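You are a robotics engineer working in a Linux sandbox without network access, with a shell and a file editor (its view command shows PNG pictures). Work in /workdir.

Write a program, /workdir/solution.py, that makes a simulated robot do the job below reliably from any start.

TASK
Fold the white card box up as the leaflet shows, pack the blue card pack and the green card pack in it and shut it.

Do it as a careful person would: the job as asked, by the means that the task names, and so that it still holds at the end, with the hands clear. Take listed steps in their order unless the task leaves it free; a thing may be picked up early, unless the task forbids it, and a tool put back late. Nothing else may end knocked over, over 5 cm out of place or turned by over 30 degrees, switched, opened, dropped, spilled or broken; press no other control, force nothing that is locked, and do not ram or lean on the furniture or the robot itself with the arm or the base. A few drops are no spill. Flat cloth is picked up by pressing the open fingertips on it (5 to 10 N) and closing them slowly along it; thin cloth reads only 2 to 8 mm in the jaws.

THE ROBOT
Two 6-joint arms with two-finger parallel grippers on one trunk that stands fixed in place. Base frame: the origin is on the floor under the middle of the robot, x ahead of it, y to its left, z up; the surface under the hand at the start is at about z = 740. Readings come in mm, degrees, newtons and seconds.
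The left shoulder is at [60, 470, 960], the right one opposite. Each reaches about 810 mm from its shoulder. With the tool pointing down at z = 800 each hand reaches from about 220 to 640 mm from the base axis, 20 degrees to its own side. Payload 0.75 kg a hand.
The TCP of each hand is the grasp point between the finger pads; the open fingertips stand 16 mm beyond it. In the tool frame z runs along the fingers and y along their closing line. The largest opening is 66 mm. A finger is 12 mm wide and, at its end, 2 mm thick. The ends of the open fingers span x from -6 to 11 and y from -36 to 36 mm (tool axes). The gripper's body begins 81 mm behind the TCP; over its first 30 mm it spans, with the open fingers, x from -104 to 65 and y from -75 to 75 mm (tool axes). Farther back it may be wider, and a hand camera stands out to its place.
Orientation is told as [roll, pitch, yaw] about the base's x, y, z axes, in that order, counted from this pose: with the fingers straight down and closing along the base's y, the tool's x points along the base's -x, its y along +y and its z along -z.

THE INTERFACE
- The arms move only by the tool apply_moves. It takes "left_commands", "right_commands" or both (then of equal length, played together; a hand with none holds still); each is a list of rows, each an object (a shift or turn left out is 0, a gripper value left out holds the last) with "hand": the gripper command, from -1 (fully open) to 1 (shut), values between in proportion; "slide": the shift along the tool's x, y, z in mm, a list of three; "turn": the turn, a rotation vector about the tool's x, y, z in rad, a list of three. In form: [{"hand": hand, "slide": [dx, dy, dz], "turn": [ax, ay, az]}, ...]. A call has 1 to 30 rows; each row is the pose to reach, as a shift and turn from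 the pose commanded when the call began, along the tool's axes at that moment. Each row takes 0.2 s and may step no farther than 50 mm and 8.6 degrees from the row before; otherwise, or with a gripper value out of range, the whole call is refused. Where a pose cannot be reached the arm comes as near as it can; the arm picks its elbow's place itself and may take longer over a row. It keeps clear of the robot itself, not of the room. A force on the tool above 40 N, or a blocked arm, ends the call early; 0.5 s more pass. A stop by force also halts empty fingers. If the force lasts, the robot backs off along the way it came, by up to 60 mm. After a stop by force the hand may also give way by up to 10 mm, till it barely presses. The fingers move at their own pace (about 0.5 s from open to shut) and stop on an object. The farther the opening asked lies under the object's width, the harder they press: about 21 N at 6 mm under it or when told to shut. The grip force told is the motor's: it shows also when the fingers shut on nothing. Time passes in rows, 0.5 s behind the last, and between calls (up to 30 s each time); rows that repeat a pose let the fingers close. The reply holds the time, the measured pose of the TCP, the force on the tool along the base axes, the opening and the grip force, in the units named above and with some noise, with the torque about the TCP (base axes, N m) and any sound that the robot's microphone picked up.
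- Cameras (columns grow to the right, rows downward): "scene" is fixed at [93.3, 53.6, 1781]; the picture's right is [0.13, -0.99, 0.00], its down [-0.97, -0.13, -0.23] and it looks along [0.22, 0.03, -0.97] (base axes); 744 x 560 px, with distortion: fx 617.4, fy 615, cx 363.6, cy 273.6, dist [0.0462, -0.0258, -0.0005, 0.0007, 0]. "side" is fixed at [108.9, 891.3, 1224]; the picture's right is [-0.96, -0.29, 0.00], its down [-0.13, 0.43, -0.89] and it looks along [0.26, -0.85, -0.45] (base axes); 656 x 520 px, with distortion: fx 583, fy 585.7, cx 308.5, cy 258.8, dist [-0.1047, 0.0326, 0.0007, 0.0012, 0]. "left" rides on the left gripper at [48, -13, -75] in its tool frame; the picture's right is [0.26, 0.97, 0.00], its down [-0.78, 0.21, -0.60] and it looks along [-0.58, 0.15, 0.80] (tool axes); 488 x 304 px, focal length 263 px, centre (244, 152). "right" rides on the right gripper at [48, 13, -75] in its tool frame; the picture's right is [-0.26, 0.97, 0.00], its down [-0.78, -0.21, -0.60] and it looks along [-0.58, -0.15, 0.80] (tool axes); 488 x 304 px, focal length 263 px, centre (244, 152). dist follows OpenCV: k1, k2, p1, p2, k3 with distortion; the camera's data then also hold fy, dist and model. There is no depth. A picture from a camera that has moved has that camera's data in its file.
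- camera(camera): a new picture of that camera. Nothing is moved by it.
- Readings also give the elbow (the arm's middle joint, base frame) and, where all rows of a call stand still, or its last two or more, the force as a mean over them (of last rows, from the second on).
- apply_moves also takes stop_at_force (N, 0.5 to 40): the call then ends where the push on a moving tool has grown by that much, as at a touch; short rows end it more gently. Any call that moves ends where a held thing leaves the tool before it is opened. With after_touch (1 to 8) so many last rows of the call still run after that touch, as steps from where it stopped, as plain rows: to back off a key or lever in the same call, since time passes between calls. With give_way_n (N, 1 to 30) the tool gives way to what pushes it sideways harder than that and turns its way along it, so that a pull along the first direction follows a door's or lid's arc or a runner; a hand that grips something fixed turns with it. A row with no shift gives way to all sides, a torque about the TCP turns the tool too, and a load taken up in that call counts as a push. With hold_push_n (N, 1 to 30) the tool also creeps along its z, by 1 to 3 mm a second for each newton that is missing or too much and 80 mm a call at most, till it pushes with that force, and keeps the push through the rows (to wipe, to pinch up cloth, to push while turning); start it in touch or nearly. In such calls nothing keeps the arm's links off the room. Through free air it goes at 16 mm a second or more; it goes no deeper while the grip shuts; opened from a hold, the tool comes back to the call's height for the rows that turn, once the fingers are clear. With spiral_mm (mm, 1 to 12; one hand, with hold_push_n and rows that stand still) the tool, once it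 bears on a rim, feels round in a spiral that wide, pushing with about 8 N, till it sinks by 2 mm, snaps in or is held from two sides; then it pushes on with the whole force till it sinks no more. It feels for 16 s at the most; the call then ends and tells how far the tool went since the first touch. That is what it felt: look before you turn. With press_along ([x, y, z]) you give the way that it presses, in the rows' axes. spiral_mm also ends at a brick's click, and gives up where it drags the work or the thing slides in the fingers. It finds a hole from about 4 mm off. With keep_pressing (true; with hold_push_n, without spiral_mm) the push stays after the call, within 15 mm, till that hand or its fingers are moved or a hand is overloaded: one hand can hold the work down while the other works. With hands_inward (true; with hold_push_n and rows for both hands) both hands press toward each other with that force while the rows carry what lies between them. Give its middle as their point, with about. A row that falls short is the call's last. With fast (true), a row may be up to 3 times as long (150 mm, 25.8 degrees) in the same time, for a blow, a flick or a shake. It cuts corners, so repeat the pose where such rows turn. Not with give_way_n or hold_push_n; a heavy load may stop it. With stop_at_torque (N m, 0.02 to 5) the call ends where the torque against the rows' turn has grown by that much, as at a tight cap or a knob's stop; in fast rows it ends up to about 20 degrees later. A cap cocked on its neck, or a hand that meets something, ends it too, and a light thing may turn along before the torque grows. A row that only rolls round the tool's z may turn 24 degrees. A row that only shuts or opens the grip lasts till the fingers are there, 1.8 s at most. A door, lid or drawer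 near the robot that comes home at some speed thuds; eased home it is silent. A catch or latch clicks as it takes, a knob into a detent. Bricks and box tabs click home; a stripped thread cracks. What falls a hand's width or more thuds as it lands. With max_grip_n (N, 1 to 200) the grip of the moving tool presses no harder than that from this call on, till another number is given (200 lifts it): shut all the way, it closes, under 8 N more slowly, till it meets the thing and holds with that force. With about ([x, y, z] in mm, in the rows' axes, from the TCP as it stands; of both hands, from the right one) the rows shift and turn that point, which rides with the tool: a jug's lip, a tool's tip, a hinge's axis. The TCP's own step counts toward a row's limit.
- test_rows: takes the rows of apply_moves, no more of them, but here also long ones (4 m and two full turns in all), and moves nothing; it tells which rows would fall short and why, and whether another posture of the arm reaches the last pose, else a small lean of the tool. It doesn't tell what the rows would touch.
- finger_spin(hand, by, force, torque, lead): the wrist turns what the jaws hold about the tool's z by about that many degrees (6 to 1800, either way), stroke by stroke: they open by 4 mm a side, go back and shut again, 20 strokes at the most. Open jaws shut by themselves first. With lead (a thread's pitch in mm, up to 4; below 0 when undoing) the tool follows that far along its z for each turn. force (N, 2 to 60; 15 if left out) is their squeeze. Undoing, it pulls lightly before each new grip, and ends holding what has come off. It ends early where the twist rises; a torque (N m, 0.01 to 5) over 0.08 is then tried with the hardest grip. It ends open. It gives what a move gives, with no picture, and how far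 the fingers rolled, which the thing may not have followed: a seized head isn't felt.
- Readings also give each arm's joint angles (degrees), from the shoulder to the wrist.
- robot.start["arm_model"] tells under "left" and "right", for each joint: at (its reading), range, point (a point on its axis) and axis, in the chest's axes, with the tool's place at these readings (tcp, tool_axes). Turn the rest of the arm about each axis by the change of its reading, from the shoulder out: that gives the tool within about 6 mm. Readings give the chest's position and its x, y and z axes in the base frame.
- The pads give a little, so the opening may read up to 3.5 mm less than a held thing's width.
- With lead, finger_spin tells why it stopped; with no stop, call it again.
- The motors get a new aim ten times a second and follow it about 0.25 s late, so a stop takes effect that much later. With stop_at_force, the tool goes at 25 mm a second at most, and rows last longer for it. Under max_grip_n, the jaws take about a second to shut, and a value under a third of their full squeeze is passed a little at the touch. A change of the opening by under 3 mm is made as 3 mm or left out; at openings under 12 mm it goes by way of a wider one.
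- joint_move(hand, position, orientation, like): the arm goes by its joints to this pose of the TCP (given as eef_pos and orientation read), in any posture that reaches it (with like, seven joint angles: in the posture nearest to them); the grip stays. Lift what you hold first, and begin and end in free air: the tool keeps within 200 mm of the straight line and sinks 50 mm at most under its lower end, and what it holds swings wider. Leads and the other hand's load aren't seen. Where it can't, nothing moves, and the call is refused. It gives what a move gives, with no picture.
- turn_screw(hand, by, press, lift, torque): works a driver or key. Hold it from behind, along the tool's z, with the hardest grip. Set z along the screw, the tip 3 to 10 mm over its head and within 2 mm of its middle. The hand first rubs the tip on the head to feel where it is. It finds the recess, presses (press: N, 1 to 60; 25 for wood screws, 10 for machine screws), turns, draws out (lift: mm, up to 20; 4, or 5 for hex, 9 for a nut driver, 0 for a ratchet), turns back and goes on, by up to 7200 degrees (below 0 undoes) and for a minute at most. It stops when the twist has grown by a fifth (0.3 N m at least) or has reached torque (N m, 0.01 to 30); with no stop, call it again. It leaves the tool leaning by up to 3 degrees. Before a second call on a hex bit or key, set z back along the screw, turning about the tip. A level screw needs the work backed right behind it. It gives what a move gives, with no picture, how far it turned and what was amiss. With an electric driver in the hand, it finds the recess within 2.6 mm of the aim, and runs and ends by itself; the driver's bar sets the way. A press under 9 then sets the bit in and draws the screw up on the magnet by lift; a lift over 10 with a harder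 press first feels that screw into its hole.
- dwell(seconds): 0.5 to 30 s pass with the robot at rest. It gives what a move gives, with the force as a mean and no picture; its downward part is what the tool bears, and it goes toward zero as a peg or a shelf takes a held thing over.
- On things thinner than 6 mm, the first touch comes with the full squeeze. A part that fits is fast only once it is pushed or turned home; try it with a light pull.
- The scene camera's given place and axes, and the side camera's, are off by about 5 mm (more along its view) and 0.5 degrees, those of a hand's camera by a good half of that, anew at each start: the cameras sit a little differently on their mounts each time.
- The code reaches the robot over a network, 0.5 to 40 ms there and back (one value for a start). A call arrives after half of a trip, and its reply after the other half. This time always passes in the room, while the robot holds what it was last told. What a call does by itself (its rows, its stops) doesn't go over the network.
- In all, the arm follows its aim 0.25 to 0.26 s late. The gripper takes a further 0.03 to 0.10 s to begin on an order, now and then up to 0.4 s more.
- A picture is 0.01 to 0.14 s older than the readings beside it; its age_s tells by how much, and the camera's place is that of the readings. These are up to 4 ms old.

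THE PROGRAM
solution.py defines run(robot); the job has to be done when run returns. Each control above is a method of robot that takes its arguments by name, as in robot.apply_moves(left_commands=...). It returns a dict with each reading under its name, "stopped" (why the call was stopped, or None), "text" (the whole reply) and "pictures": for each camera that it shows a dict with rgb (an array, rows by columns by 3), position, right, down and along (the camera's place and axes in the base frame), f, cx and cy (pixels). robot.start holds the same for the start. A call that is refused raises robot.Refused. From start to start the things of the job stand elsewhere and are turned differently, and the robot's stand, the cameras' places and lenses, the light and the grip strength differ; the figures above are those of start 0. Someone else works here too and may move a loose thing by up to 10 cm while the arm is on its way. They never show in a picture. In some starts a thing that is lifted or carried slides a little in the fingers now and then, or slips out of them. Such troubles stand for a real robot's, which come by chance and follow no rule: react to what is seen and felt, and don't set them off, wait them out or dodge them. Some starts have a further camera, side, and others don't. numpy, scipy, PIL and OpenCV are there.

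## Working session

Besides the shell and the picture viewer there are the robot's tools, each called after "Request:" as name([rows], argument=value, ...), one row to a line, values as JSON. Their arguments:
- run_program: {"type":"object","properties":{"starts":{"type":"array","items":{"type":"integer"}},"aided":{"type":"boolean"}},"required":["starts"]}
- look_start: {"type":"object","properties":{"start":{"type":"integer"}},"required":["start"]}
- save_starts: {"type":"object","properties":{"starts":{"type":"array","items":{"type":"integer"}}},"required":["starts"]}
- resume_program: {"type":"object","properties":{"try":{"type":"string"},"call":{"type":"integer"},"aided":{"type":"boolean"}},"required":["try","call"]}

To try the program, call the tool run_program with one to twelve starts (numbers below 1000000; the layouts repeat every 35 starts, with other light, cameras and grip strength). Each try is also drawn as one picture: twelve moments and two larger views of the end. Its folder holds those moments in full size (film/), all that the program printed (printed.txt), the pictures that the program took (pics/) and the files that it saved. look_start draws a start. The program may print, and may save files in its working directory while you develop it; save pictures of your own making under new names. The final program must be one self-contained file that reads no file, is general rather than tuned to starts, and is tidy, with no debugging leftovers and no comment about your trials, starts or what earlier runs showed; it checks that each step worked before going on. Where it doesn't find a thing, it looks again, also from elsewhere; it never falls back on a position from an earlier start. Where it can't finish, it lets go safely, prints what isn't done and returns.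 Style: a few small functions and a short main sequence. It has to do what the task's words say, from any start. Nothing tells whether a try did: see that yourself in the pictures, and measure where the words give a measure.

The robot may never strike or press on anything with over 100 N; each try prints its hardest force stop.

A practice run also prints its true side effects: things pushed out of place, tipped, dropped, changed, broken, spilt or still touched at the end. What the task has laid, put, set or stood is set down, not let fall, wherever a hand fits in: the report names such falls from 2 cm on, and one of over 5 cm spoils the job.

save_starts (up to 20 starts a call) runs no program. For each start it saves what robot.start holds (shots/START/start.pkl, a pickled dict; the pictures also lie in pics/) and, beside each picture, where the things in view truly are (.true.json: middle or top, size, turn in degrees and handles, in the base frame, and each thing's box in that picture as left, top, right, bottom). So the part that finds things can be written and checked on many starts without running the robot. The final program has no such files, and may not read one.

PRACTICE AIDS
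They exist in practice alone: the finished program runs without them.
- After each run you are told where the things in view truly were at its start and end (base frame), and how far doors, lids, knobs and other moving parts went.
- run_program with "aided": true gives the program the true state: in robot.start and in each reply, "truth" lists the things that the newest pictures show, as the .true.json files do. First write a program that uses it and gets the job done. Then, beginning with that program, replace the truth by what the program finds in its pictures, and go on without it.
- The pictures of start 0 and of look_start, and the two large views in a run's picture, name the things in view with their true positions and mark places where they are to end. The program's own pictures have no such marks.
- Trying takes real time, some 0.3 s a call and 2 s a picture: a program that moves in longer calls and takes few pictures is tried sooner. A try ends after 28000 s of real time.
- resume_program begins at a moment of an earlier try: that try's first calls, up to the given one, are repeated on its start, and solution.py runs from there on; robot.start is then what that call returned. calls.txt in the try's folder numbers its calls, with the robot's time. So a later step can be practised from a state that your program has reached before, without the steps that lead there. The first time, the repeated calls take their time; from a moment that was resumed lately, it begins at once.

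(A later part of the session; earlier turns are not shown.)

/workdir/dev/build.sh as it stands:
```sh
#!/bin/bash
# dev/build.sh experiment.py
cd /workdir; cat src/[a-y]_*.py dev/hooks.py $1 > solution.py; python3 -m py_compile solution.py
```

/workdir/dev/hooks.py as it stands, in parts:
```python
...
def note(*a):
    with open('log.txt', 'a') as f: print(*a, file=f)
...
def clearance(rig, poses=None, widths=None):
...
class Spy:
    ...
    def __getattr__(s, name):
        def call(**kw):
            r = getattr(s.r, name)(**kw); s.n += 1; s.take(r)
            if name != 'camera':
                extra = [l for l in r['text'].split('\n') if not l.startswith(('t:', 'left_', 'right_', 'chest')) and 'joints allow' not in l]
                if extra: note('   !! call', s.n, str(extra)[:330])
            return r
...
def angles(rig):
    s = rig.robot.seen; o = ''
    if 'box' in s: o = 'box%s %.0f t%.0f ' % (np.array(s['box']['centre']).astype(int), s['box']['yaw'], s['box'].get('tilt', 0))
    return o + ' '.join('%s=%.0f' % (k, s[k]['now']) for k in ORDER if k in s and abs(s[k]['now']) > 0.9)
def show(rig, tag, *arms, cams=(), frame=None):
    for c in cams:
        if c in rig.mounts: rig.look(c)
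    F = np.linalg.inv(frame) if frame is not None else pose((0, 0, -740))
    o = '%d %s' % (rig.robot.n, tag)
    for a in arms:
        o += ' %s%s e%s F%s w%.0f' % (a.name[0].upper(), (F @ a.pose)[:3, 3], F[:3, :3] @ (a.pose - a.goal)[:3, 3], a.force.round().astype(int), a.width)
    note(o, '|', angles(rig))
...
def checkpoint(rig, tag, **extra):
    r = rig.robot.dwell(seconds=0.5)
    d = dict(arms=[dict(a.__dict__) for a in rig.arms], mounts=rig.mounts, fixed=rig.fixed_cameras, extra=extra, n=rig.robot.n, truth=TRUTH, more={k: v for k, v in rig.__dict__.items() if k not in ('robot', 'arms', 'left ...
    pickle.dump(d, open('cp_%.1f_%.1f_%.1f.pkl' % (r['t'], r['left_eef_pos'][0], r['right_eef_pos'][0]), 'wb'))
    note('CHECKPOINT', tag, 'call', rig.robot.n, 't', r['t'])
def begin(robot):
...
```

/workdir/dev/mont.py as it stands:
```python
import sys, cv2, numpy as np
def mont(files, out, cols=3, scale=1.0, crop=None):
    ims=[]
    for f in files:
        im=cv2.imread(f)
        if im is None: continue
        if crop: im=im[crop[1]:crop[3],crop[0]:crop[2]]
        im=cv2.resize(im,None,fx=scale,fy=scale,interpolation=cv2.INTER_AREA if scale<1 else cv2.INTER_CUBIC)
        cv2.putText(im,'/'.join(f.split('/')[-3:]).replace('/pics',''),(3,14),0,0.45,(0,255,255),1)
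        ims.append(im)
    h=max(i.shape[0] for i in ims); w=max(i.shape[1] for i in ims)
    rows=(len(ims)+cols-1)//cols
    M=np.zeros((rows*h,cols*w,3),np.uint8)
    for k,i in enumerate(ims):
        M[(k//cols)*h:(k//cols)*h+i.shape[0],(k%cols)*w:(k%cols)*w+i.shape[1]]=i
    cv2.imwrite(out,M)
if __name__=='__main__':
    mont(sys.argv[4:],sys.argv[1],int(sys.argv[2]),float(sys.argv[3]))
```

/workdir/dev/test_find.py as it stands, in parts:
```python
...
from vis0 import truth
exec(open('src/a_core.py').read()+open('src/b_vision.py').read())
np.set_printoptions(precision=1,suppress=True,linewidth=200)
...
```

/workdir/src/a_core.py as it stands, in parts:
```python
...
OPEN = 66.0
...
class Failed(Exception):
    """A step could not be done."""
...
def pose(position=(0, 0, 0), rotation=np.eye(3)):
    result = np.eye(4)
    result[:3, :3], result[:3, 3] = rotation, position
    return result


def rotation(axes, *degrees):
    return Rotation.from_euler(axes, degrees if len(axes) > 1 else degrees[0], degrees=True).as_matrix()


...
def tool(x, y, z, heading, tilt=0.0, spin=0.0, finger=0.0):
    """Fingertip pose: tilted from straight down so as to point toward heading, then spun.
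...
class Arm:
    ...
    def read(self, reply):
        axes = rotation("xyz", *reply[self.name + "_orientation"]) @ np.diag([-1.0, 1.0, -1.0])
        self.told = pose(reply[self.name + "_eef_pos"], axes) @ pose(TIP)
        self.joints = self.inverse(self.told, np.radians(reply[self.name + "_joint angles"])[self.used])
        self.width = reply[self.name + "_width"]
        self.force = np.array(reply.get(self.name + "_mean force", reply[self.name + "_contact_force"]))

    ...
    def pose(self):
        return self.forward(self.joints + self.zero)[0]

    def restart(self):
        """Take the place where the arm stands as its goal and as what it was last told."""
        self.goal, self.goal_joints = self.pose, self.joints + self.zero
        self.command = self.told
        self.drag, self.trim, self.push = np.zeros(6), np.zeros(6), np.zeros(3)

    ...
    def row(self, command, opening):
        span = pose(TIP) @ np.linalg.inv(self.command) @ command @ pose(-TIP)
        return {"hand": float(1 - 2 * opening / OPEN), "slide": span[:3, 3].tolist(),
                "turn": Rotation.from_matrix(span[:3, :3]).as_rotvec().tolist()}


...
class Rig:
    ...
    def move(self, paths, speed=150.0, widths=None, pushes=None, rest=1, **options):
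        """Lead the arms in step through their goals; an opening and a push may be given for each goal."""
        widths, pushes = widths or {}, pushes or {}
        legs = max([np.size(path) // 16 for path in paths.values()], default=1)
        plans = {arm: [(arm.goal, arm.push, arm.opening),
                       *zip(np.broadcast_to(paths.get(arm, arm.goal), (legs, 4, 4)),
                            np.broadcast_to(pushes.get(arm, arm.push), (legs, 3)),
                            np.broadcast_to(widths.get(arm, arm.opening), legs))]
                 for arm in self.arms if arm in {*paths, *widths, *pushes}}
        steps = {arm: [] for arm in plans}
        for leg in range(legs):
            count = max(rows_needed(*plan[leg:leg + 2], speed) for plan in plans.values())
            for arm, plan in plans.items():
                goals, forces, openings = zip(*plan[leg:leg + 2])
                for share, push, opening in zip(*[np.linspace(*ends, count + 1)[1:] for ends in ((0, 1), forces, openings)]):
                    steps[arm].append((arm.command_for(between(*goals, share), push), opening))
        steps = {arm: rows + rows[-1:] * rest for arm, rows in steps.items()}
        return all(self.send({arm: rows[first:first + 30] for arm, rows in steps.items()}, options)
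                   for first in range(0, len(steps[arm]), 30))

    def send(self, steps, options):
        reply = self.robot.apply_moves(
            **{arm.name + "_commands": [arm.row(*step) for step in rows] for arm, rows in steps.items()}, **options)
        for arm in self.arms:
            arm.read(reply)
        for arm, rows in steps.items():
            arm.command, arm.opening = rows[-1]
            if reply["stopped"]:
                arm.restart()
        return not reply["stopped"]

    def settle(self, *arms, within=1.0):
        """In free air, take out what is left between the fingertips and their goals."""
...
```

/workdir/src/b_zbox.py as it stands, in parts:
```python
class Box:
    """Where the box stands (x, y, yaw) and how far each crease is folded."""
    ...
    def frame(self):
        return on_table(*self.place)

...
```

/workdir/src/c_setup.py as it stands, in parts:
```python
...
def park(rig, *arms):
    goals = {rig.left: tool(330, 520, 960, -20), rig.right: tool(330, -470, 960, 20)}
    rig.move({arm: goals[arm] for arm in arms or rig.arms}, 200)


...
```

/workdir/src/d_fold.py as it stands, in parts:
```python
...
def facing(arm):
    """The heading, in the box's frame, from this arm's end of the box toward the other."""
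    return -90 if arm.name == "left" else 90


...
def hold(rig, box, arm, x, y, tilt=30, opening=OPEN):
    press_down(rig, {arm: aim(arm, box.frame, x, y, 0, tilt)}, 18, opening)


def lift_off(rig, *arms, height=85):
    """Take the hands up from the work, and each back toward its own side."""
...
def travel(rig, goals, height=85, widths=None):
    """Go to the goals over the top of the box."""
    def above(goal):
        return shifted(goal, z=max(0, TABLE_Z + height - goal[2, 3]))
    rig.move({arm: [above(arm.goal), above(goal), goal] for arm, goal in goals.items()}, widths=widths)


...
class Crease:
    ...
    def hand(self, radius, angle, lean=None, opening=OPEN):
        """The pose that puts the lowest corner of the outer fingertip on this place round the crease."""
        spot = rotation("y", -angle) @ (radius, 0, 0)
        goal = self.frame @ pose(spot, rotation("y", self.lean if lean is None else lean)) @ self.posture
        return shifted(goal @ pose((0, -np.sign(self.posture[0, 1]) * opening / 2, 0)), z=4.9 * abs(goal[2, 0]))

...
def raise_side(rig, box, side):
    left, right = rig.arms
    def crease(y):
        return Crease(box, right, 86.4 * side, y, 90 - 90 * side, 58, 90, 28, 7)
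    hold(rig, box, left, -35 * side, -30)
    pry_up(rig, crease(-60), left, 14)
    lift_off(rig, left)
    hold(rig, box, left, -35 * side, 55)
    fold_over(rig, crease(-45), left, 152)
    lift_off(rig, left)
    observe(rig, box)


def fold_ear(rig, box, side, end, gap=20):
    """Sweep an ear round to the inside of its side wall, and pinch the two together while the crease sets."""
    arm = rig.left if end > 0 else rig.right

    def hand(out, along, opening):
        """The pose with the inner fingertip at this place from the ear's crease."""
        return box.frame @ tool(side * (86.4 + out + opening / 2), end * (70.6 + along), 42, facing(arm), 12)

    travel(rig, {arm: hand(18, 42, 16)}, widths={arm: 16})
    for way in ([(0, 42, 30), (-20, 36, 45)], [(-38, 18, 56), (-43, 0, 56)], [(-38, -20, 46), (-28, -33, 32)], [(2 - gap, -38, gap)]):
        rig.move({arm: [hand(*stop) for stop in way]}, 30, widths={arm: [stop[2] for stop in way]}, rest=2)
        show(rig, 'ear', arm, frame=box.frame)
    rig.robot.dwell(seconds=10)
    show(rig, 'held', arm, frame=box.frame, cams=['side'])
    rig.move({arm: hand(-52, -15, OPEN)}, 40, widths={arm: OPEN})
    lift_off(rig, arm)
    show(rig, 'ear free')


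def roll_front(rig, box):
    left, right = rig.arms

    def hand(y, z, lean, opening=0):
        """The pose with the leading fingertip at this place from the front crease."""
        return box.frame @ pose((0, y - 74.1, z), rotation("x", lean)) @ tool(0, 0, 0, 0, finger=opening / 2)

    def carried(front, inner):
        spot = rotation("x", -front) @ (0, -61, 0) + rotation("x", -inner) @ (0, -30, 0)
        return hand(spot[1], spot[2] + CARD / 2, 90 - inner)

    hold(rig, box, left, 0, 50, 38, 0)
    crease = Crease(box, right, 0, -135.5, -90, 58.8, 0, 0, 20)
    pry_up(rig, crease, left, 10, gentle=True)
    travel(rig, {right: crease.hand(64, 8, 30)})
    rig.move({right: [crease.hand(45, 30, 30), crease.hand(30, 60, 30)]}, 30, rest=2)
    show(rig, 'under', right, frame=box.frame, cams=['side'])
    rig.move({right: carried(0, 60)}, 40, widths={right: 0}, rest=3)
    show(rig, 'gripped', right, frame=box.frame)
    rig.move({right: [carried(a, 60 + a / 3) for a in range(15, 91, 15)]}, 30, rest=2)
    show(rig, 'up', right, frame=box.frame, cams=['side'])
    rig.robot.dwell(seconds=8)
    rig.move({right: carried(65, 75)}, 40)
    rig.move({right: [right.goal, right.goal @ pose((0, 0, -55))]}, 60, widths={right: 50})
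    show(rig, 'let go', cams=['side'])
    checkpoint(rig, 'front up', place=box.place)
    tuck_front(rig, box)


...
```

```bash
cd /workdir; cat $(ls -d runs/* | tail -1)/log.txt; python3 dev/mont.py tmp/m.png 3 0.8 $(ls $(ls -d runs/* | tail -1)/pics/*side.png | tail -6)
```

```text
resumed /workdir/runs/008_start10/cp_74.9_333.2_331.9.pkl 0.4000000000000341
34 slid L[349.5 122.2   3.7] e[ 6.5  7.2 -0. ] F[ 0 12 21] w66 R[ 343.4 -146.9    4. ] e[ 0.4 -6.9  0.2] F[1 5 9] w66 | box[318  13 742] -2 t0 
37 observe | box[318  13 742] -2 t0 
42 beside R[28.4  0.5  4.8] e[3.1 0.5 3.8] F[6 2 2] w66 L[-118.2   31.6    3.8] e[ 3.2  1.6 -0. ] F[ 0  1 23] w66 | box[319  12 741] -2 t0 
43 pry 0 R[25.2 -0.8  5.2] e[-0.1 -0.8 -0.1] F[19  2 -2] w66 | box[318  11 741] -2 t0 
44 pry 21 R[21.5 -1.2 25.3] e[ 0.1 -1.2 -0.7] F[16  0 -1] w66 | box[318  11 741] -2 t0 SF=21
45 pry 75 R[-17.4  -0.8  61.3] e[ 0.3 -0.8  0. ] F[7 1 6] w66 | box[318  11 741] -2 t0 SF=76
47 pried | box[318  11 741] -2 t0 SF=41
52 fold 75 R[-20.4   0.9  40.9] e[ 3.   0.9 -0.2] F[ 6  3 -2] w66 | box[320   8 741] -2 t0 SF=78
53 fold 115 R[-50.   -1.3  43.5] e[ 1.3 -1.3 -2.7] F[ 7  2 -1] w66 | box[318   7 741] -3 t0 SF=117
54 fold 152 R[-63.5   0.9  32.5] e[8.1 0.9 5.5] F[ 4 -1 12] w66 | box[318   7 741] -3 t0 SF=141 eFF=-12 eFB=-12
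55 held R[-63.5   0.9  32.5] e[8.1 0.9 5.5] F[ 4 -1 12] w66 | box[318   7 741] -3 t0 SF=143 eFF=-18 eFB=-18
57 folded | box[319   7 741] -3 t0 SF=85 eFF=-7 eFB=-7
60 observe | box[319   7 742] -3 t0 SF=85 eFF=-7 eFB=-7
CHECKPOINT far call 61 t 148.5
64 slid L[329.5 124.1   3.7] e[-0.8  8.3  0. ] F[ 6  1 10] w65 R[ 437.2 -111.7    3.5] e[-0.9  3.7 -0.3] F[-10  -5  18] w66 | box[343   9 742] 19 t0 SF=84 eFF=-7 eFB=-7
67 observe | box[344   9 742] 19 t0 SF=84 eFF=-7 eFB=-7
70 slid L[332.3 123.3   3.9] e[2.  7.6 0.1] F[ 5  3 12] w65 R[ 391.2 -132.7    3.6] e[-1.5  3.8 -0.1] F[-11  -5  20] w66 | box[347  11 742] 23 t0 SF=84 eFF=-7
73 observe | box[347  11 742] 24 t0 SF=84 eFF=-7 eFB=-7
77 beside R[24.7 -2.4  5.4] e[-0.5 -2.4  4.4] F[ -7 -10  16] w66 L[-124.6  -32.9    3.7] e[-3.2 -2.9 -0.1] F[-2  4 25] w66 | box[349   8 741] 24 t0 SF=78 eFF=-7 eFB=-7
78 pry 0 R[23.1 -2.4  5.5] e[-2.2 -2.4  0.2] F[-16  -8   0] w66 | box[349   8 741] 24 t0 SF=78 eFF=-7 eFB=-7
79 pry 21 R[19.7 -2.1 25.6] e[-1.7 -2.1 -0.5] F[-15  -8  -1] w66 | box[350   8 741] 24 t0 SF=78 SN=20 eFF=-7 eFB=-7
80 pry 75 R[-26.7   9.4  56.4] e[-8.9  9.4 -4.9] F[-2 -2  1] w66 | box[350   8 741] 24 t0 SF=78 SN=27 eFF=-7 eFB=-7
82 pried | box[350   8 741] 24 t0 SF=78 SN=27 eFF=-7 eFB=-7
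87 fold 75 R[-26.5  -3.2  43. ] e[-3.1 -3.2  1.9] F[-5 -3  0] w66 | box[353   5 741] 25 t0 SF=78 SN=78 eFF=-7 eFB=-7
88 fold 115 R[-53.4  -1.5  47.3] e[-2.  -1.5  1.2] F[-6 -3  0] w66 | box[353   5 741] 25 t0 SF=78 SN=114 eFF=-7 eFB=-7
89 fold 152 R[-72.9  -1.5  31.1] e[-1.3 -1.5  4.1] F[ -9 -10  16] w66 | box[353   5 741] 25 t0 SF=78 SN=146 eFF=-7 eNF=-26 eFB=-7 eNB=-26
90 held R[-72.9  -1.5  31.1] e[-1.3 -1.5  4.1] F[ -9 -10  16] w66 | box[353   5 741] 25 t0 SF=78 SN=148 eFF=-7 eNF=-32 eFB=-7 eNB=-32
92 folded | box[353   5 741] 25 t0 SF=78 SN=88 eFF=-7 eNF=-16 eFB=-7 eNB=-16
95 observe | box[353   5 742] 25 t0 SF=78 SN=88 eNF=-16 eFB=-7 eNB=-16
98 slid L[383.7 116.8   3.4] e[ 0.7  1.8 -0.3] F[-9  1 18] w66 R[ 329.4 -139.1    3.4] e[-3.6  0.9 -0.4] F[6 0 7] w66 | box[363   6 741] 7 t0 SF=78 SN=84 eFF=-7 eNF=-16 eFB=-7 eNB=-16
101 observe | box[363   6 742] 7 t0 SF=78 SN=84 eFF=-7 eNF=-16 eFB=-7 eNB=-16
104 slid L[359.  118.    3.5] e[ 1.   3.  -0.2] F[-7  1 18] w66 R[ 328.7 -138.8    3.8] e[-4.3  1.2  0.1] F[7 1 8] w66 | box[360   7 742] 3 t0 SF=78 SN=84 eNF=-16 eFB=-7 eNB=-16
107 observe | box[361   7 742] 3 t0 SF=78 SN=84 eFF=-7 eNF=-16 eFB=-7 eNB=-16
110 slid L[359.  119.6   3.7] e[ 1.   4.6 -0. ] F[ 2 -2 19] w66 R[ 330.8 -140.2    3.8] e[-2.2 -0.2  0.1] F[7 1 8] w66 | box[359   7 741] 2 t0 SN=84 eFF=-7 eNF=-16 eFB=-7 eNB=-16
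113 observe | box[359   7 742] 2 t0 SF=78 SN=84 eFF=-7 eNF=-16 eFB=-7 eNB=-16
CHECKPOINT sides call 114 t 256.3
118 ear L[105.8 118.5  55.8] e[16.9 11.9 13.8] F[3 3 9] w45 | box[360   9 741] 2 t0 SF=93 SN=84 eFF=-7 eNF=-16 eFB=3 eNB=-16
119 ear L[119.1 116.6  56.9] e[47.7 46.  14.9] F[-4 26 23] w57 | box[361   8 741] 2 t0 SF=88 SN=84 eFF=-7 eNF=-16 eFB=3 eNB=-16
   !! call 120 ['stops so far: 1', 'stopped in row 5 (left hand): the arm was blocked (hand on something outside); the commanded pose is now the measured one']
120 ear L[132.3 112.8  53.7] e[0. 0. 0.] F[ 5 -4  3] w40 | box[361   9 741] 2 t0 SF=70 SN=84 eFF=-7 eNF=-16 eFB=-4 eNB=-16
   !! call 121 ['stops so far: 1']
121 ear L[85.5 42.7 44.9] e[ 7.1 10.1  2.9] F[-2  4  1] w20 | box[361   9 741] 2 t0 SF=112 SN=84 eFF=-7 eNF=-16 eFB=1 eNB=-16
   !! call 122 ['stops so far: 1']
123 held L[85.5 42.7 44.9] e[ 7.1 10.1  2.9] F[-2  4  1] w20 | box[361   9 741] 2 t0 SF=112 SN=84 eFF=-7 eNF=-16 eFB=1 eNB=-16
   !! call 124 ['stops so far: 1']
   !! call 125 ['stops so far: 1']
125 ear free | box[324   1 742] 15 t0 SF=85 SN=84 eFF=-7 eNF=-16 eNB=-16
   !! call 126 ['stops so far: 1']
   !! call 127 ['stops so far: 1']
127 ear L[-87.9 111.6  44.4] e[1.  5.  2.4] F[-2  3  1] w45 | box[324   1 742] 15 t0 SF=85 SN=84 eFF=-7 eNF=-16 eNB=-16
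   !! call 128 ['stops so far: 1']
128 ear L[-68.3  75.6  44.5] e[3.1 5.  2.5] F[-2  3  0] w56 | box[324   1 742] 15 t0 SF=85 SN=84 eFF=-7 eNF=-16 eNB=-16
   !! call 129 ['stops so far: 1']
129 ear L[-72.4  43.9  44. ] e[2.  6.3 2. ] F[-2  3  1] w32 | box[324   1 742] 15 t0 SF=85 SN=84 eFF=-7 eNF=-16 eNB=-16
   !! call 130 ['stops so far: 1']
130 ear L[-75.   39.   43.8] e[3.4 6.4 1.8] F[-2  3  0] w20 | box[324   1 742] 15 t0 SF=85 SN=84 eFF=-7 eNF=-16 eNB=-16
   !! call 131 ['stops so far: 1']
132 held L[-75.   39.   43.8] e[3.4 6.4 1.8] F[-2  3  0] w20 | box[324   1 742] 15 t0 SF=85 SN=84 eFF=-7 eNF=-16 eNB=-16
   !! call 133 ['stops so far: 1']
   !! call 134 ['stops so far: 1']
134 ear free | box[324   1 742] 15 t0 SF=85 SN=84 eFF=-7 eNF=-16 eNB=-16
   !! call 135 ['stops so far: 1']
137 observe | box[324   1 742] 15 t0 SF=85 eFF=-7 eNF=-16 eNB=-16
   !! call 138 ['stops so far: 1']
   !! call 139 ['stops so far: 1']
   !! call 140 ['stops so far: 1']
   !! call 141 ['stops so far: 1']
141 ear R[ 100.8 -101.7   65.9] e[11.9  4.9 23.9] F[ 5  4 -1] w45 | box[325   1 741] 15 t0 SF=85 SN=84 eFF=-7 eNB=-16
   !! call 142 ['stops so far: 1']
142 ear R[ 85.1 -64.9  70.4] e[13.7  5.7 28.4] F[-4 -4  0] w56 | box[325   1 741] 15 t0 SF=85 SN=84 eFF=-7 eNB=-16
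   !! call 143 ['stops so far: 1']
143 ear R[ 88.  -30.7  71.2] e[13.6  6.9 29.2] F[-3 -4  0] w32 | box[325   1 741] 15 t0 SF=85 SN=84 eFF=-7 eNB=-16
   !! call 144 ['stops so far: 1']
144 ear R[ 92.7 -27.2  71.8] e[14.3  5.4 29.8] F[-4 -4  0] w20 | box[325   1 741] 15 t0 SF=85 SN=84 eFF=-7 eNB=-16
   !! call 145 ['stops so far: 1']
146 held R[ 92.7 -27.2  71.8] e[14.3  5.4 29.8] F[-4 -4  0] w20 | box[325   1 741] 15 t0 SF=85 SN=84 eFF=-7 eNB=-16
   !! call 147 ['stops so far: 1']
   !! call 148 ['stops so far: 1']
148 ear free | box[325   1 741] 15 t0 SF=85 SN=84 eFF=-7 eNB=-16
   !! call 149 ['stops so far: 1']
   !! call 150 ['stops so far: 1']
150 ear R[-76.1 -95.3  64.6] e[12.8 11.3 22.6] F[-2 -3  1] w45 | box[325   1 741] 15 t0 SF=85 SN=84 eNF=-16 eNB=-16
   !! call 151 ['stops so far: 1']
151 ear R[-57.6 -61.4  66.6] e[13.8  9.2 24.6] F[-2 -3  0] w57 | box[325   1 741] 15 t0 SF=85 SN=84 eFF=-7 eNF=-16 eNB=-16
   !! call 152 ['stops so far: 1']
152 ear R[-58.6 -27.6  67.6] e[15.8 10.  25.6] F[-2 -3  0] w32 | box[325   1 741] 15 t0 SF=85 SN=84 eFF=-7 eNF=-16 eNB=-16
   !! call 153 ['stops so far: 1']
153 ear R[-63.4 -22.6  67. ] e[15. 10. 25.] F[-2 -3  1] w20 | box[325   1 741] 15 t0 SF=85 SN=84 eNF=-16 eNB=-16
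   !! call 154 ['stops so far: 1']
155 held R[-63.4 -22.6  67. ] e[15. 10. 25.] F[-2 -3  1] w20 | box[325   1 741] 15 t0 SF=85 SN=84 eNF=-16 eNB=-16
   !! call 156 ['stops so far: 1']
   !! call 157 ['stops so far: 1']
157 ear free | box[325   1 741] 15 t0 SF=85 SN=84 eNF=-16 eNB=-16
   !! call 158 ['stops so far: 1']
160 observe | box[325   1 742] 15 t0 SF=85 SN=84 eNF=-16 eNB=-16
   !! call 161 ['stops so far: 1']
CHECKPOINT ears call 161 t 376.0
```

View /workdir/tmp/m.png

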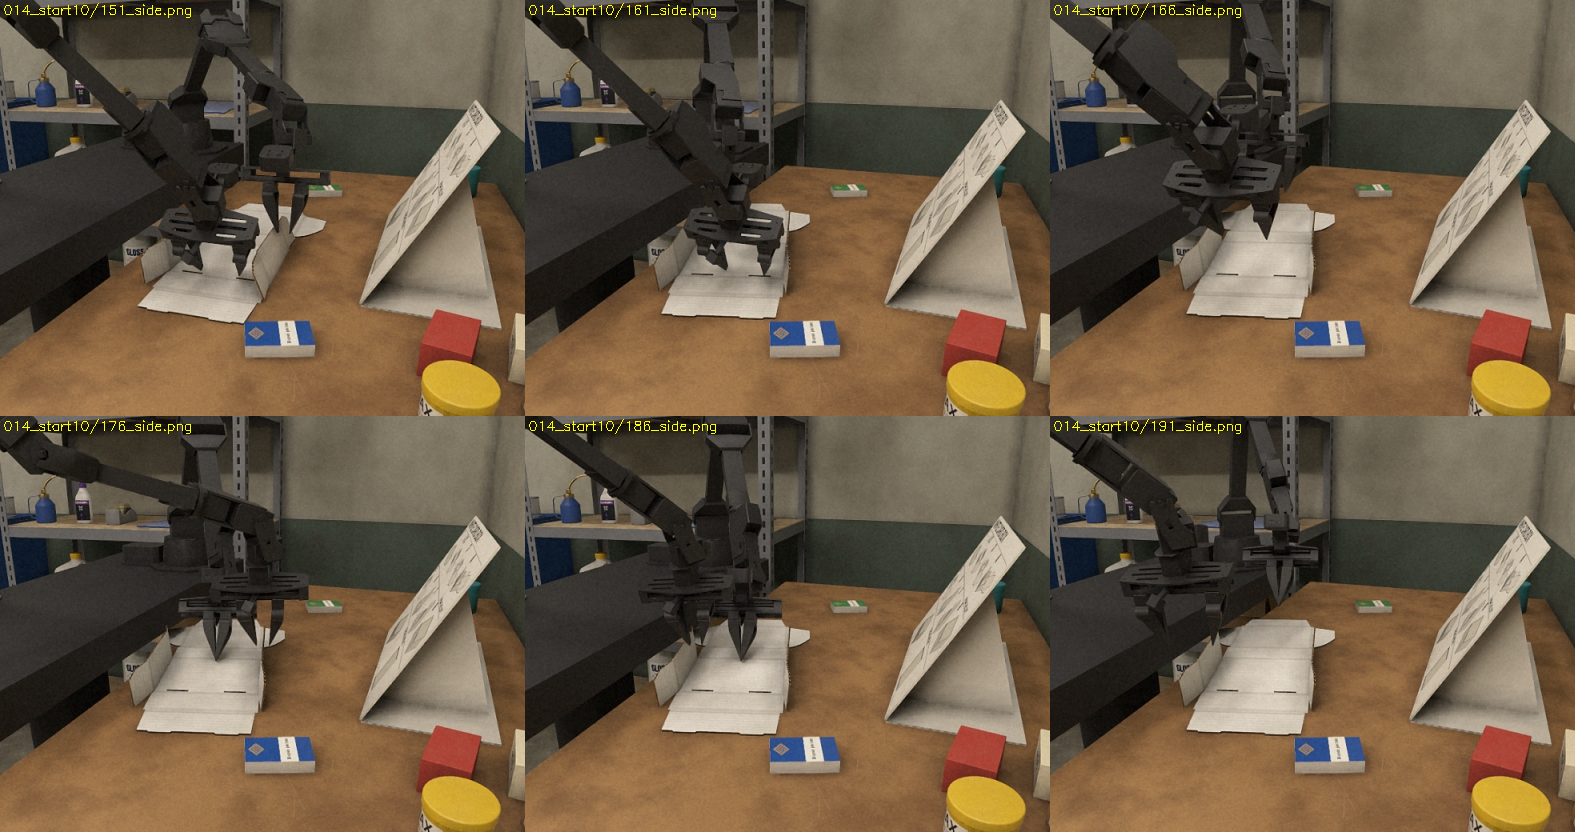

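```bash
cd /workdir && python3 - <<'EOF'
s=open('src/a_core.py').read()
s=s.replace('''        return all(self.send({arm: rows[first:first + 30] for arm, rows in steps.items()}, options)
                   for first in range(0, len(steps[arm]), 30))
''','''        for first in range(0, len(steps[arm]), 30):
            self.send({arm: rows[first:first + 30] for arm, rows in steps.items()}, options)
''')
s=s.replace('''            arm.command, arm.opening = rows[-1]
            if reply["stopped"]:
                arm.restart()
        return not reply["stopped"]
''','''            arm.command, arm.opening = rows[-1]
        if reply["stopped"]:
            for arm in self.arms:
                arm.restart()
            raise Failed(reply["stopped"])
''')
open('src/a_core.py','w').write(s)
h=open('dev/hooks.py').read()
h=h.replace("('t:', 'left_', 'right_', 'chest')","('t:', 'left_', 'right_', 'chest', 'stops so')")
open('dev/hooks.py','w').write(h)
s=open('src/d_fold.py').read()
s=s.replace("left, 152)","left, 141)").replace("-35 * side, -30)","-30 * side, -30, opening=40)").replace("-35 * side, 55)","-30 * side, 55, opening=40)")
s=s.replace('''    arm = rig.left if end > 0 else rig.right

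''','''    arm = rig.left if end > 0 else rig.right
    word = "far" if side > 0 else "near"
    wall = 86.4 + 48 / np.tan(np.radians(box.angles[word + " side"]))
    start = rotation("z", box.angles[f"{word} {'back' if end > 0 else 'front'} ear"]) @ (22, 42, 0)

''')
s=s.replace("side * (86.4 + out + opening / 2), end * (70.6 + along), 42,","side * (wall + out + opening / 2), end * (70.6 + along), 38,")
s=s.replace("hand(18, 42, 16)","hand(*start[:2], 16)")
open('src/d_fold.py','w').write(s)
EOF
cat > dev/x4.py <<'EOF'
observe = true_observe
def run(robot):
    rig, st = begin(robot); L, R = rig.arms
    rig.offset = np.array([4, 1.9, 0]); box = Box(st['place']); observe(rig, box)
    hold(rig, box, R, 0, -55, 30)
    for s in (1, -1): fold_ear(rig, box, s, 1)
    lift_off(rig, R); observe(rig, box)
    hold(rig, box, L, 0, 50, 38, 0)
    for s in (1, -1): fold_ear(rig, box, s, -1)
    lift_off(rig, L); observe(rig, box)
    checkpoint(rig, 'ears', place=box.place)
EOF
dev/build.sh dev/x4.py
```

```text
(no output)
```

Request:
resume_program(try="014_start10", call=114, aided=true)

```text
start 10: the program ran to its end; ended at 377 s after 49 calls; force stops 0; side effects: none; picture: runs/015_start10/film.png
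truly, at the start (base frame, mm): white card box middle [325.0, 65.0, 741.0], turned -7.0 degrees; blue card pack middle [506.0, -212.0, 748.0], turned 19.0 degrees; white card box inside top [325.0, 67.0, 743.0], turned -7.0 degrees; green card pack middle [441.0, 472.0, 748.0], turned 21.0 degrees; white card box right lid wing middle [454.0, 256.0, 741.0], turned to 0.0 degrees (shut 90.0, open 0.0); white card box lid flap middle [362.0, 358.0, 741.0], turned to 0.0 degrees (shut 90.0, open 0.0); white card box lid middle [350.0, 265.0, 741.0], turned to -0.0 degrees (shut 90.0, open 0.0); white card box right back ear middle [452.0, 151.0, 741.0], turned to 0.0 degrees (shut 90.0, open 0.0); white card box front wall middle [312.0, -37.0, 741.0], turned to -0.0 degrees (shut 90.0, open 0.0); white card box wall top middle [308.0, -69.0, 741.0], turned to -0.0 degrees (shut 90.0, open 0.0); white card box inner wall middle [305.0, -101.0, 741.0], turned to -0.0 degrees (shut 90.0, open 0.0); white card box left front ear middle [198.0, -20.0, 741.0], turned to -0.0 degrees (shut 90.0, open 0.0); white card box back wall middle [338.0, 168.0, 741.0], turned to -0.0 degrees (shut 90.0, open 0.0); white card box left lid wing middle [248.0, 281.0, 741.0], turned to 0.0 degrees (shut 90.0, open 0.0); white card box left side middle [211.0, 80.0, 741.0], turned to -0.0 degrees (shut 90.0, open 0.0); white card box right front ear middle [427.0, -48.0, 741.0], turned to -0.0 degrees (shut 90.0, open 0.0)
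truly, at the end (base frame, mm): white card box middle [308.0, 28.0, 742.0], turned -7.0 degrees; blue card pack middle [506.0, -212.0, 748.0], turned 19.0 degrees; white card box inside top [308.0, 29.0, 743.0], turned -7.0 degrees; green card pack middle [441.0, 472.0, 748.0], turned 21.0 degrees; white card box inner wall middle [287.0, -139.0, 742.0], turned to 0.1 degrees (shut 90.0, open 0.0); white card box right back ear middle [408.0, 116.0, 770.0], turned to 0.4 degrees (shut 90.0, open 0.0); white card box wall top middle [291.0, -107.0, 742.0], turned to -0.1 degrees (shut 90.0, open 0.0); white card box back wall middle [320.0, 130.0, 742.0], turned to -0.0 degrees (shut 90.0, open 0.0); white card box front wall middle [295.0, -75.0, 742.0], turned to 0.0 degrees (shut 90.0, open 0.0); white card box right front ear middle [386.0, -83.0, 770.0], turned to -4.3 degrees (shut 90.0, open 0.0); white card box right side middle [396.0, 17.0, 771.0], turned to 84.9 degrees (shut 90.0, open 0.0); white card box left front ear middle [198.0, -58.0, 769.0], turned to -15.9 degrees (shut 90.0, open 0.0); white card box lid middle [333.0, 227.0, 742.0], turned to 0.0 degrees (shut 90.0, open 0.0); white card box left back ear middle [223.0, 138.0, 769.0], turned to -15.5 degrees (shut 90.0, open 0.0); white card box right lid wing middle [436.0, 218.0, 742.0], turned to 0.1 degrees (shut 90.0, open 0.0); white card box left side middle [218.0, 39.0, 770.0], turned to 83.5 degrees (shut 90.0, open 0.0)
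truly, parts that move: white card box right lid wing turns from 90 (shut) to 0 (open) degrees: 0 at the start, 0 to 0.1 on the way, 0.1 at the end; white card box lid flap turns from 90 (shut) to 0 (open) degrees: 0 at the start, 0 to 0 on the way, 0 at the end; white card box lid turns from 90 (shut) to 0 (open) degrees: -0 at the start, -0 to 1 on the way, 0 at the end; white card box right back ear turns from 90 (shut) to 0 (open) degrees: 0 at the start, -18.3 to 8.4 on the way, 0.4 at the end; white card box front wall turns from 90 (shut) to 0 (open) degrees: -0 at the start, -0 to 0.6 on the way, 0 at the end; white card box wall top turns from 90 (shut) to 0 (open) degrees: -0 at the start, -0.2 to -0 on the way, -0.1 at the end; white card box inner wall turns from 90 (shut) to 0 (open) degrees: -0 at the start, -0 to 0.2 on the way, 0.1 at the end; white card box left front ear turns from 90 (shut) to 0 (open) degrees: -0 at the start, -32.4 to -0 on the way, -15.9 at the end
```

```bash
cd /workdir; cat $(ls -d runs/* | tail -1)/log.txt; python3 dev/mont.py tmp/m.png 3 0.8 $(ls $(ls -d runs/* | tail -1)/pics/*side.png | tail -6)
```

```text
resumed /workdir/runs/014_start10/cp_256.3_356.7_331.3.pkl 0.19999999999998863
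116 observe | box[359   7 742] 2 t0 SF=78 SN=84 eFF=-7 eNF=-16 eFB=-7 eNB=-16
120 ear L[104.5 113.   37.3] e[ 5.1  6.4 -0.7] F[ 5 -2 -1] w45 | box[360   8 741] 2 t0 SF=100 SN=84 eFF=-7 eNF=-16 eFB=8 eNB=-16
121 ear L[93.6 79.7 39.1] e[11.7  9.1  1.1] F[-2  4  1] w56 | box[360   9 742] 2 t0 SF=125 SN=84 eFF=-7 eNF=-16 eFB=3 eNB=-16 B=-1 lid=1
122 ear L[92.9 44.5 37.1] e[ 8.1  6.9 -0.9] F[-3  5  1] w32 | box[360   9 741] 2 t0 SF=113 SN=84 eFF=-7 eNF=-16 eNB=-16
123 ear L[94.5 37.  37.6] e[ 5.6  4.4 -0.4] F[-3  4  1] w19 | box[360   9 741] 2 t0 SF=106 SN=84 eFF=-7 eNF=-16 eNB=-16
125 held L[94.5 37.  37.6] e[ 5.6  4.4 -0.4] F[-3  4  1] w19 | box[360   9 741] 2 t0 SF=106 SN=84 eFF=-7 eNF=-16 eNB=-16
127 ear free | box[358  10 741] 4 t0 SF=85 SN=84 eFF=-7 eNF=-16 eNB=-16
   !! call 128 ["left hand out of reach, approached as far as the arm can: row 11 (row 11: the arm would meet the robot's body; short by 24.0 mm and 0.0 degrees)"]
129 ear L[-92.1 107.   62.3] e[ 2.2  0.4 24.3] F[-1  3  0] w45 | box[358  10 741] 4 t0 SF=85 SN=84 eFF=-7 eNF=-16 eNB=-16
130 ear L[-73.8  71.9  60.9] e[ 3.   1.3 22.9] F[-2  3  0] w56 | box[358  10 741] 4 t0 SF=85 SN=84 eFF=-7 eNF=-16 eNB=-16
131 ear L[-76.7  39.7  60.2] e[ 3.2  2.1 22.2] F[-2  3  1] w32 | box[358  10 741] 4 t0 SF=85 SN=84 eFF=-7 eNF=-16 eNB=-16
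132 ear L[-80.3  34.3  61. ] e[ 3.6  1.7 23. ] F[-2  3  0] w20 | box[358  10 741] 4 t0 SF=85 SN=84 eFF=-7 eNF=-16 eNB=-16
134 held L[-80.3  34.3  61. ] e[ 3.6  1.7 23. ] F[-2  3  0] w20 | box[358  10 741] 4 t0 SF=85 SN=84 eFF=-7 eNF=-16 eNB=-16
136 ear free | box[358  10 741] 4 t0 SF=85 SN=84 eFF=-7 eNF=-16 eNB=-16
139 observe | box[359  10 742] 4 t0 SF=85 SN=84 eFF=-7 eNF=-16 eNB=-16
143 ear R[  95.7 -105.8   37.3] e[ 2.4  0.8 -0.7] F[ 5  4 -1] w45 | box[339  16 742] -1 t0 SF=88 SN=84 eFF=-2 eNB=-16
144 ear R[ 79.1 -69.3  39.1] e[3.3 1.3 1.1] F[-3 -4  1] w56 | box[321  29 742] -4 t0 SF=90 SN=84 eFF=-4 eNF=-16 eNB=-16
145 ear R[ 81.2 -35.   38.3] e[2.4 2.6 0.3] F[-4 -4  0] w32 | box[320  31 742] -4 t0 SF=85 SN=84 eFF=-4 eNF=-16 eNB=-16
146 ear R[ 85.4 -30.7  39.5] e[2.7 1.9 1.5] F[-4 -5  1] w20 | box[320  31 742] -4 t0 SF=85 SN=84 eFF=-4 eNF=-16 eNB=-16
148 held R[ 85.4 -30.7  39.5] e[2.7 1.9 1.5] F[-4 -5  1] w20 | box[320  31 742] -4 t0 SF=85 SN=84 eFF=-4 eNF=-16 eNB=-16
150 ear free | box[308  28 742] -7 t0 SF=85 SN=84 eFF=-4 eNF=-16 eNB=-16
152 ear R[ -91.6 -102.7   41. ] e[2.8 3.9 3. ] F[-2 -3  1] w45 | box[308  28 742] -7 t0 SF=85 SN=84 eFF=-4 eNF=-16 eNB=-16
153 ear R[-74.1 -67.5  39.5] e[2.8 3.1 1.5] F[-2 -3  1] w56 | box[308  28 742] -7 t0 SF=85 SN=84 eFF=-4 eNF=-16 eNB=-16
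154 ear R[-76.3 -34.7  40.1] e[3.5 2.9 2.1] F[-2 -3  1] w32 | box[308  28 742] -7 t0 SF=85 SN=84 eFF=-4 eNF=-16 eNB=-16
155 ear R[-80.4 -29.3  40.4] e[3.4 3.3 2.4] F[-1 -3  1] w20 | box[308  28 742] -7 t0 SF=85 SN=84 eFF=-4 eNF=-16 eNB=-16
157 held R[-80.4 -29.3  40.4] e[3.4 3.3 2.4] F[-1 -3  1] w20 | box[308  28 742] -7 t0 SF=85 SN=84 eFF=-4 eNF=-16 eNB=-16
159 ear free | box[308  28 742] -7 t0 SF=85 SN=84 eFF=-4 eNF=-16 eNB=-16
162 observe | box[308  28 742] -7 t0 SF=85 SN=84 eFF=-4 eNF=-16 eNB=-16
CHECKPOINT ears call 163 t 376.8
```

```bash
cd /workdir && cat > dev/x6.py <<'EOF'
import re
def run(robot):
    rig, st = begin(robot); L, R = rig.arms
    park(rig)
    first = True
    for arm, y in ((L, 110), (R, -110)):
        for heading, tilt, lean in ((facing(arm), 0, 0), (facing(arm), 12, 0), (facing(arm), 28, 0), (facing(arm) + 25, 28, -7), (0, 0, 0), (facing(arm) / 2, 0, 0)):
            out = []
            for z in (0, 15, 40, 60, 80):
                gs = [pose((x, y, 740 + z), rotation('y', lean)) @ tool(0, 0, 0, heading, tilt) for x in np.arange(300, 180, -4)]
                r = robot.test_rows(**{arm.name + '_commands': [arm.row(g, 66) for g in gs]})
                if first: note(r['text'][:900]); first = False
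                m = re.search(r'rows? (\d+)', r['text'])
                if m:
                    k = int(m.group(1)) - 1
                    out.append((z, 300 - 4 * k, int(clearance(rig, [gs[k], gs[k]], [66, 66])[arm.name[0].upper() + 'plate'])))
                else: out.append((z, None))
            note(arm.name, heading, tilt, lean, out)
EOF
dev/build.sh dev/x6.py
```

```text
(no output)
```

Request:
run_program(starts=[10], aided=true)

```text
start 10: the program ran to its end; ended at 4 s after 61 calls; force stops 0; side effects: none; picture: runs/016_start10/film.png
truly, at the start (base frame, mm): white card box middle [325.0, 65.0, 741.0], turned -7.0 degrees; blue card pack middle [506.0, -212.0, 748.0], turned 19.0 degrees; white card box inside top [325.0, 67.0, 743.0], turned -7.0 degrees; green card pack middle [441.0, 472.0, 748.0], turned 21.0 degrees; white card box right lid wing middle [454.0, 256.0, 741.0], turned to 0.0 degrees (shut 90.0, open 0.0); white card box lid flap middle [362.0, 358.0, 741.0], turned to 0.0 degrees (shut 90.0, open 0.0); white card box lid middle [350.0, 265.0, 741.0], turned to -0.0 degrees (shut 90.0, open 0.0); white card box right back ear middle [452.0, 151.0, 741.0], turned to 0.0 degrees (shut 90.0, open 0.0); white card box front wall middle [312.0, -37.0, 741.0], turned to -0.0 degrees (shut 90.0, open 0.0); white card box wall top middle [308.0, -69.0, 741.0], turned to -0.0 degrees (shut 90.0, open 0.0); white card box inner wall middle [305.0, -101.0, 741.0], turned to -0.0 degrees (shut 90.0, open 0.0); white card box left front ear middle [198.0, -20.0, 741.0], turned to -0.0 degrees (shut 90.0, open 0.0); white card box back wall middle [338.0, 168.0, 741.0], turned to -0.0 degrees (shut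 90.0, open 0.0); white card box left lid wing middle [248.0, 281.0, 741.0], turned to 0.0 degrees (shut 90.0, open 0.0); white card box left side middle [211.0, 80.0, 741.0], turned to -0.0 degrees (shut 90.0, open 0.0); white card box right front ear middle [427.0, -48.0, 741.0], turned to -0.0 degrees (shut 90.0, open 0.0)
truly, at the end (base frame, mm): white card box middle [325.0, 65.0, 741.0], turned -7.0 degrees; blue card pack middle [506.0, -212.0, 748.0], turned 19.0 degrees; white card box inside top [325.0, 67.0, 743.0], turned -7.0 degrees; green card pack middle [441.0, 472.0, 748.0], turned 21.0 degrees; white card box lid flap middle [362.0, 358.0, 741.0], turned to 0.0 degrees (shut 90.0, open 0.0); white card box left lid wing middle [248.0, 281.0, 741.0], turned to 0.0 degrees (shut 90.0, open 0.0); white card box lid middle [350.0, 265.0, 741.0], turned to -0.0 degrees (shut 90.0, open 0.0); white card box right lid wing middle [454.0, 256.0, 741.0], turned to 0.0 degrees (shut 90.0, open 0.0); white card box back wall middle [338.0, 168.0, 741.0], turned to -0.0 degrees (shut 90.0, open 0.0); white card box left back ear middle [223.0, 179.0, 741.0], turned to 0.0 degrees (shut 90.0, open 0.0); white card box inner wall middle [305.0, -101.0, 741.0], turned to -0.0 degrees (shut 90.0, open 0.0); corner carton middle [710.0, -405.0, 762.0], turned -94.0 degrees
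truly, parts that move: white card box right lid wing turns from 90 (shut) to 0 (open) degrees: 0 at the start, 0 to 0 on the way, 0 at the end; white card box lid flap turns from 90 (shut) to 0 (open) degrees: 0 at the start, 0 to 0 on the way, 0 at the end; white card box lid turns from 90 (shut) to 0 (open) degrees: -0 at the start, -0 to -0 on the way, -0 at the end; white card box right back ear turns from 90 (shut) to 0 (open) degrees: 0 at the start, 0 to 0 on the way, 0 at the end; white card box front wall turns from 90 (shut) to 0 (open) degrees: -0 at the start, -0 to -0 on the way, -0 at the end; white card box wall top turns from 90 (shut) to 0 (open) degrees: -0 at the start, -0 to -0 on the way, -0 at the end; white card box inner wall turns from 90 (shut) to 0 (open) degrees: -0 at the start, -0 to -0 on the way, -0 at the end; white card box left front ear turns from 90 (shut) to 0 (open) degrees: -0 at the start, -0 to -0 on the way, -0 at the end
```

```bash
cd /workdir; cat $(ls -d runs/* | tail -1)/log.txt
```

```text
left hand would fall short: row 15, 16, 17, 18, 19, 20, 21, 22, 23, 24, 25, 26, 27, 28, 29, 30 (row 15: the arm would meet the robot's body; short by 5.0 mm and 0.0 degrees; no clear posture reaches the last pose from here)
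left -90 0 0 [(0, 244, 0), (15, 228, 0), (40, 224, 0), (60, 216, 0), (80, 208, 0)]
left -90 12 0 [(0, 244, 0), (15, 228, 0), (40, 228, 0), (60, 220, 0), (80, 208, 0)]
left -90 28 0 [(0, 244, 0), (15, 244, 0), (40, 228, 0), (60, 224, 0), (80, 212, 0)]
left -65 28 -7 [(0, 300, 8), (15, 300, 8), (40, 252, 0), (60, 244, 0), (80, 220, 0)]
left 0 0 0 [(0, 224, 0), (15, 192, 0), (40, 184, 0), (60, None), (80, None)]
left -45.0 0 0 [(0, 232, 0), (15, 228, 0), (40, 220, 0), (60, 212, 0), (80, 200, 0)]
right 90 0 0 [(0, 244, 0), (15, 232, 0), (40, 228, 0), (60, 220, 0), (80, 208, 0)]
right 90 12 0 [(0, 244, 0), (15, 232, 0), (40, 228, 0), (60, 220, 0), (80, 208, 0)]
right 90 28 0 [(0, 248, 0), (15, 244, 0), (40, 232, 0), (60, 224, 0), (80, 212, 0)]
right 115 28 -7 [(0, 240, 0), (15, 232, 0), (40, 228, 0), (60, 216, 0), (80, 208, 0)]
right 0 0 0 [(0, 224, 0), (15, 196, 0), (40, 188, 0), (60, 184, 0), (80, None)]
right 45.0 0 0 [(0, 228, 0), (15, 228, 0), (40, 220, 0), (60, 212, 0), (80, 204, 0)]
```

```bash
cd /workdir && python3 - <<'EOF'
s=open('src/d_fold.py').read()
a=s.index('def fold_ear('); b=s.index('def roll_front(')
s=s[:a]+'''def fold_ear(rig, box, side, end, gap=16):
    """Sweep an ear round to the inside of its side wall, and pinch the two together while the crease sets."""
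    arm = rig.left if end > 0 else rig.right

    def hand(out, along, z):
        return box.frame @ tool(side * (86.4 + out), end * (70.6 + along), z, facing(arm), 12)

    def sweep(*stops):
        """Each stop: the outer fingertip's place from the ear's crease, the opening, the push along the wall."""
        rig.move({arm: [hand(out - opening / 2, along, z) for out, along, z, opening, _ in stops]}, 45, rest=2,
                 widths={arm: [stop[3] for stop in stops]}, pushes={arm: [-end * stop[4] * box.frame[:3, 1] for stop in stops]})
        show(rig, 'ear', arm, frame=box.frame)

    travel(rig, {arm: hand(5, 42, 18)}, widths={arm: 50})
    sweep((0, 42, 18, 40, 0), (-30, 30, 18, 40, 1), (-42, 5, 18, 40, 3), (-42, -6, 18, 40, 3.5))
    rig.robot.dwell(seconds=3)
    sweep((-35, 30, 25, 40, 0), (-20, 70, 38, 40, 0), (15, 70, 38, 30, 0), (12, 42, 38, 30, 0))
    sweep((4, 18, 38, 42, 1.5), (1, 0, 38, 44, 3))
    sweep((0, -20, 38, 39, 3.5), (0, -33, 38, 29, 3.5))
    sweep((0, -38, 38, gap, 3))
    rig.robot.dwell(seconds=9)
    show(rig, 'held', arm, frame=box.frame, cams=['side'])
    sweep((6, -30, 38, OPEN, 0))
    lift_off(rig, arm)
    show(rig, 'ear free')


'''+s[b:]
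open('src/d_fold.py','w').write(s)
EOF
dev/build.sh dev/x4.py
```

```text
(no output)
```

Request:
resume_program(try="014_start10", call=114, aided=true)

```text
start 10: the program ran to its end; ended at 407 s after 57 calls; force stops 0; side effects: none; picture: runs/017_start10/film.png
truly, at the start (base frame, mm): white card box middle [325.0, 65.0, 741.0], turned -7.0 degrees; blue card pack middle [506.0, -212.0, 748.0], turned 19.0 degrees; white card box inside top [325.0, 67.0, 743.0], turned -7.0 degrees; green card pack middle [441.0, 472.0, 748.0], turned 21.0 degrees; white card box right lid wing middle [454.0, 256.0, 741.0], turned to 0.0 degrees (shut 90.0, open 0.0); white card box lid flap middle [362.0, 358.0, 741.0], turned to 0.0 degrees (shut 90.0, open 0.0); white card box lid middle [350.0, 265.0, 741.0], turned to -0.0 degrees (shut 90.0, open 0.0); white card box right back ear middle [452.0, 151.0, 741.0], turned to 0.0 degrees (shut 90.0, open 0.0); white card box front wall middle [312.0, -37.0, 741.0], turned to -0.0 degrees (shut 90.0, open 0.0); white card box wall top middle [308.0, -69.0, 741.0], turned to -0.0 degrees (shut 90.0, open 0.0); white card box inner wall middle [305.0, -101.0, 741.0], turned to -0.0 degrees (shut 90.0, open 0.0); white card box left front ear middle [198.0, -20.0, 741.0], turned to -0.0 degrees (shut 90.0, open 0.0); white card box back wall middle [338.0, 168.0, 741.0], turned to -0.0 degrees (shut 90.0, open 0.0); white card box left lid wing middle [248.0, 281.0, 741.0], turned to 0.0 degrees (shut 90.0, open 0.0); white card box left side middle [211.0, 80.0, 741.0], turned to -0.0 degrees (shut 90.0, open 0.0); white card box right front ear middle [427.0, -48.0, 741.0], turned to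 -0.0 degrees (shut 90.0, open 0.0)
truly, at the end (base frame, mm): white card box middle [406.0, 5.0, 742.0], turned 6.0 degrees; blue card pack middle [506.0, -212.0, 748.0], turned 19.0 degrees; white card box inside top [406.0, 7.0, 743.0], turned 6.0 degrees; green card pack middle [441.0, 472.0, 748.0], turned 21.0 degrees; white card box left front ear middle [327.0, -104.0, 770.0], turned to -4.4 degrees (shut 90.0, open 0.0); white card box back wall middle [395.0, 108.0, 742.0], turned to 0.0 degrees (shut 90.0, open 0.0); white card box right back ear middle [468.0, 91.0, 779.0], turned to 73.9 degrees (shut 90.0, open 0.0); white card box left back ear middle [307.0, 95.0, 770.0], turned to -2.7 degrees (shut 90.0, open 0.0); white card box lid middle [385.0, 205.0, 742.0], turned to -0.0 degrees (shut 90.0, open 0.0); white card box inner wall middle [423.0, -161.0, 742.0], turned to 0.1 degrees (shut 90.0, open 0.0); white card box wall top middle [420.0, -130.0, 742.0], turned to 0.9 degrees (shut 90.0, open 0.0); white card box front wall middle [417.0, -98.0, 742.0], turned to 0.0 degrees (shut 90.0, open 0.0); white card box left lid wing middle [281.0, 198.0, 742.0], turned to 0.1 degrees (shut 90.0, open 0.0); white card box left side middle [319.0, -4.0, 771.0], turned to 88.0 degrees (shut 90.0, open 0.0); white card box right lid wing middle [488.0, 220.0, 742.0], turned to 0.1 degrees (shut 90.0, open 0.0); white card box right side middle [502.0, 15.0, 769.0], turned to 68.7 degrees (shut 90.0, open 0.0)
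truly, parts that move: white card box right lid wing turns from 90 (shut) to 0 (open) degrees: 0 at the start, 0 to 0.1 on the way, 0.1 at the end; white card box lid flap turns from 90 (shut) to 0 (open) degrees: 0 at the start, 0 to 0 on the way, 0 at the end; white card box lid turns from 90 (shut) to 0 (open) degrees: -0 at the start, -0.2 to 2 on the way, -0 at the end; white card box right back ear turns from 90 (shut) to 0 (open) degrees: 0 at the start, -6.6 to 128.8 on the way, 73.9 at the end; white card box front wall turns from 90 (shut) to 0 (open) degrees: -0 at the start, -0 to 0.8 on the way, 0 at the end; white card box wall top turns from 90 (shut) to 0 (open) degrees: -0 at the start, -0.1 to 1 on the way, 0.9 at the end; white card box inner wall turns from 90 (shut) to 0 (open) degrees: -0 at the start, -0 to 0.1 on the way, 0.1 at the end; white card box left front ear turns from 90 (shut) to 0 (open) degrees: -0 at the start, -20.2 to -0 on the way, -4.4 at the end
```

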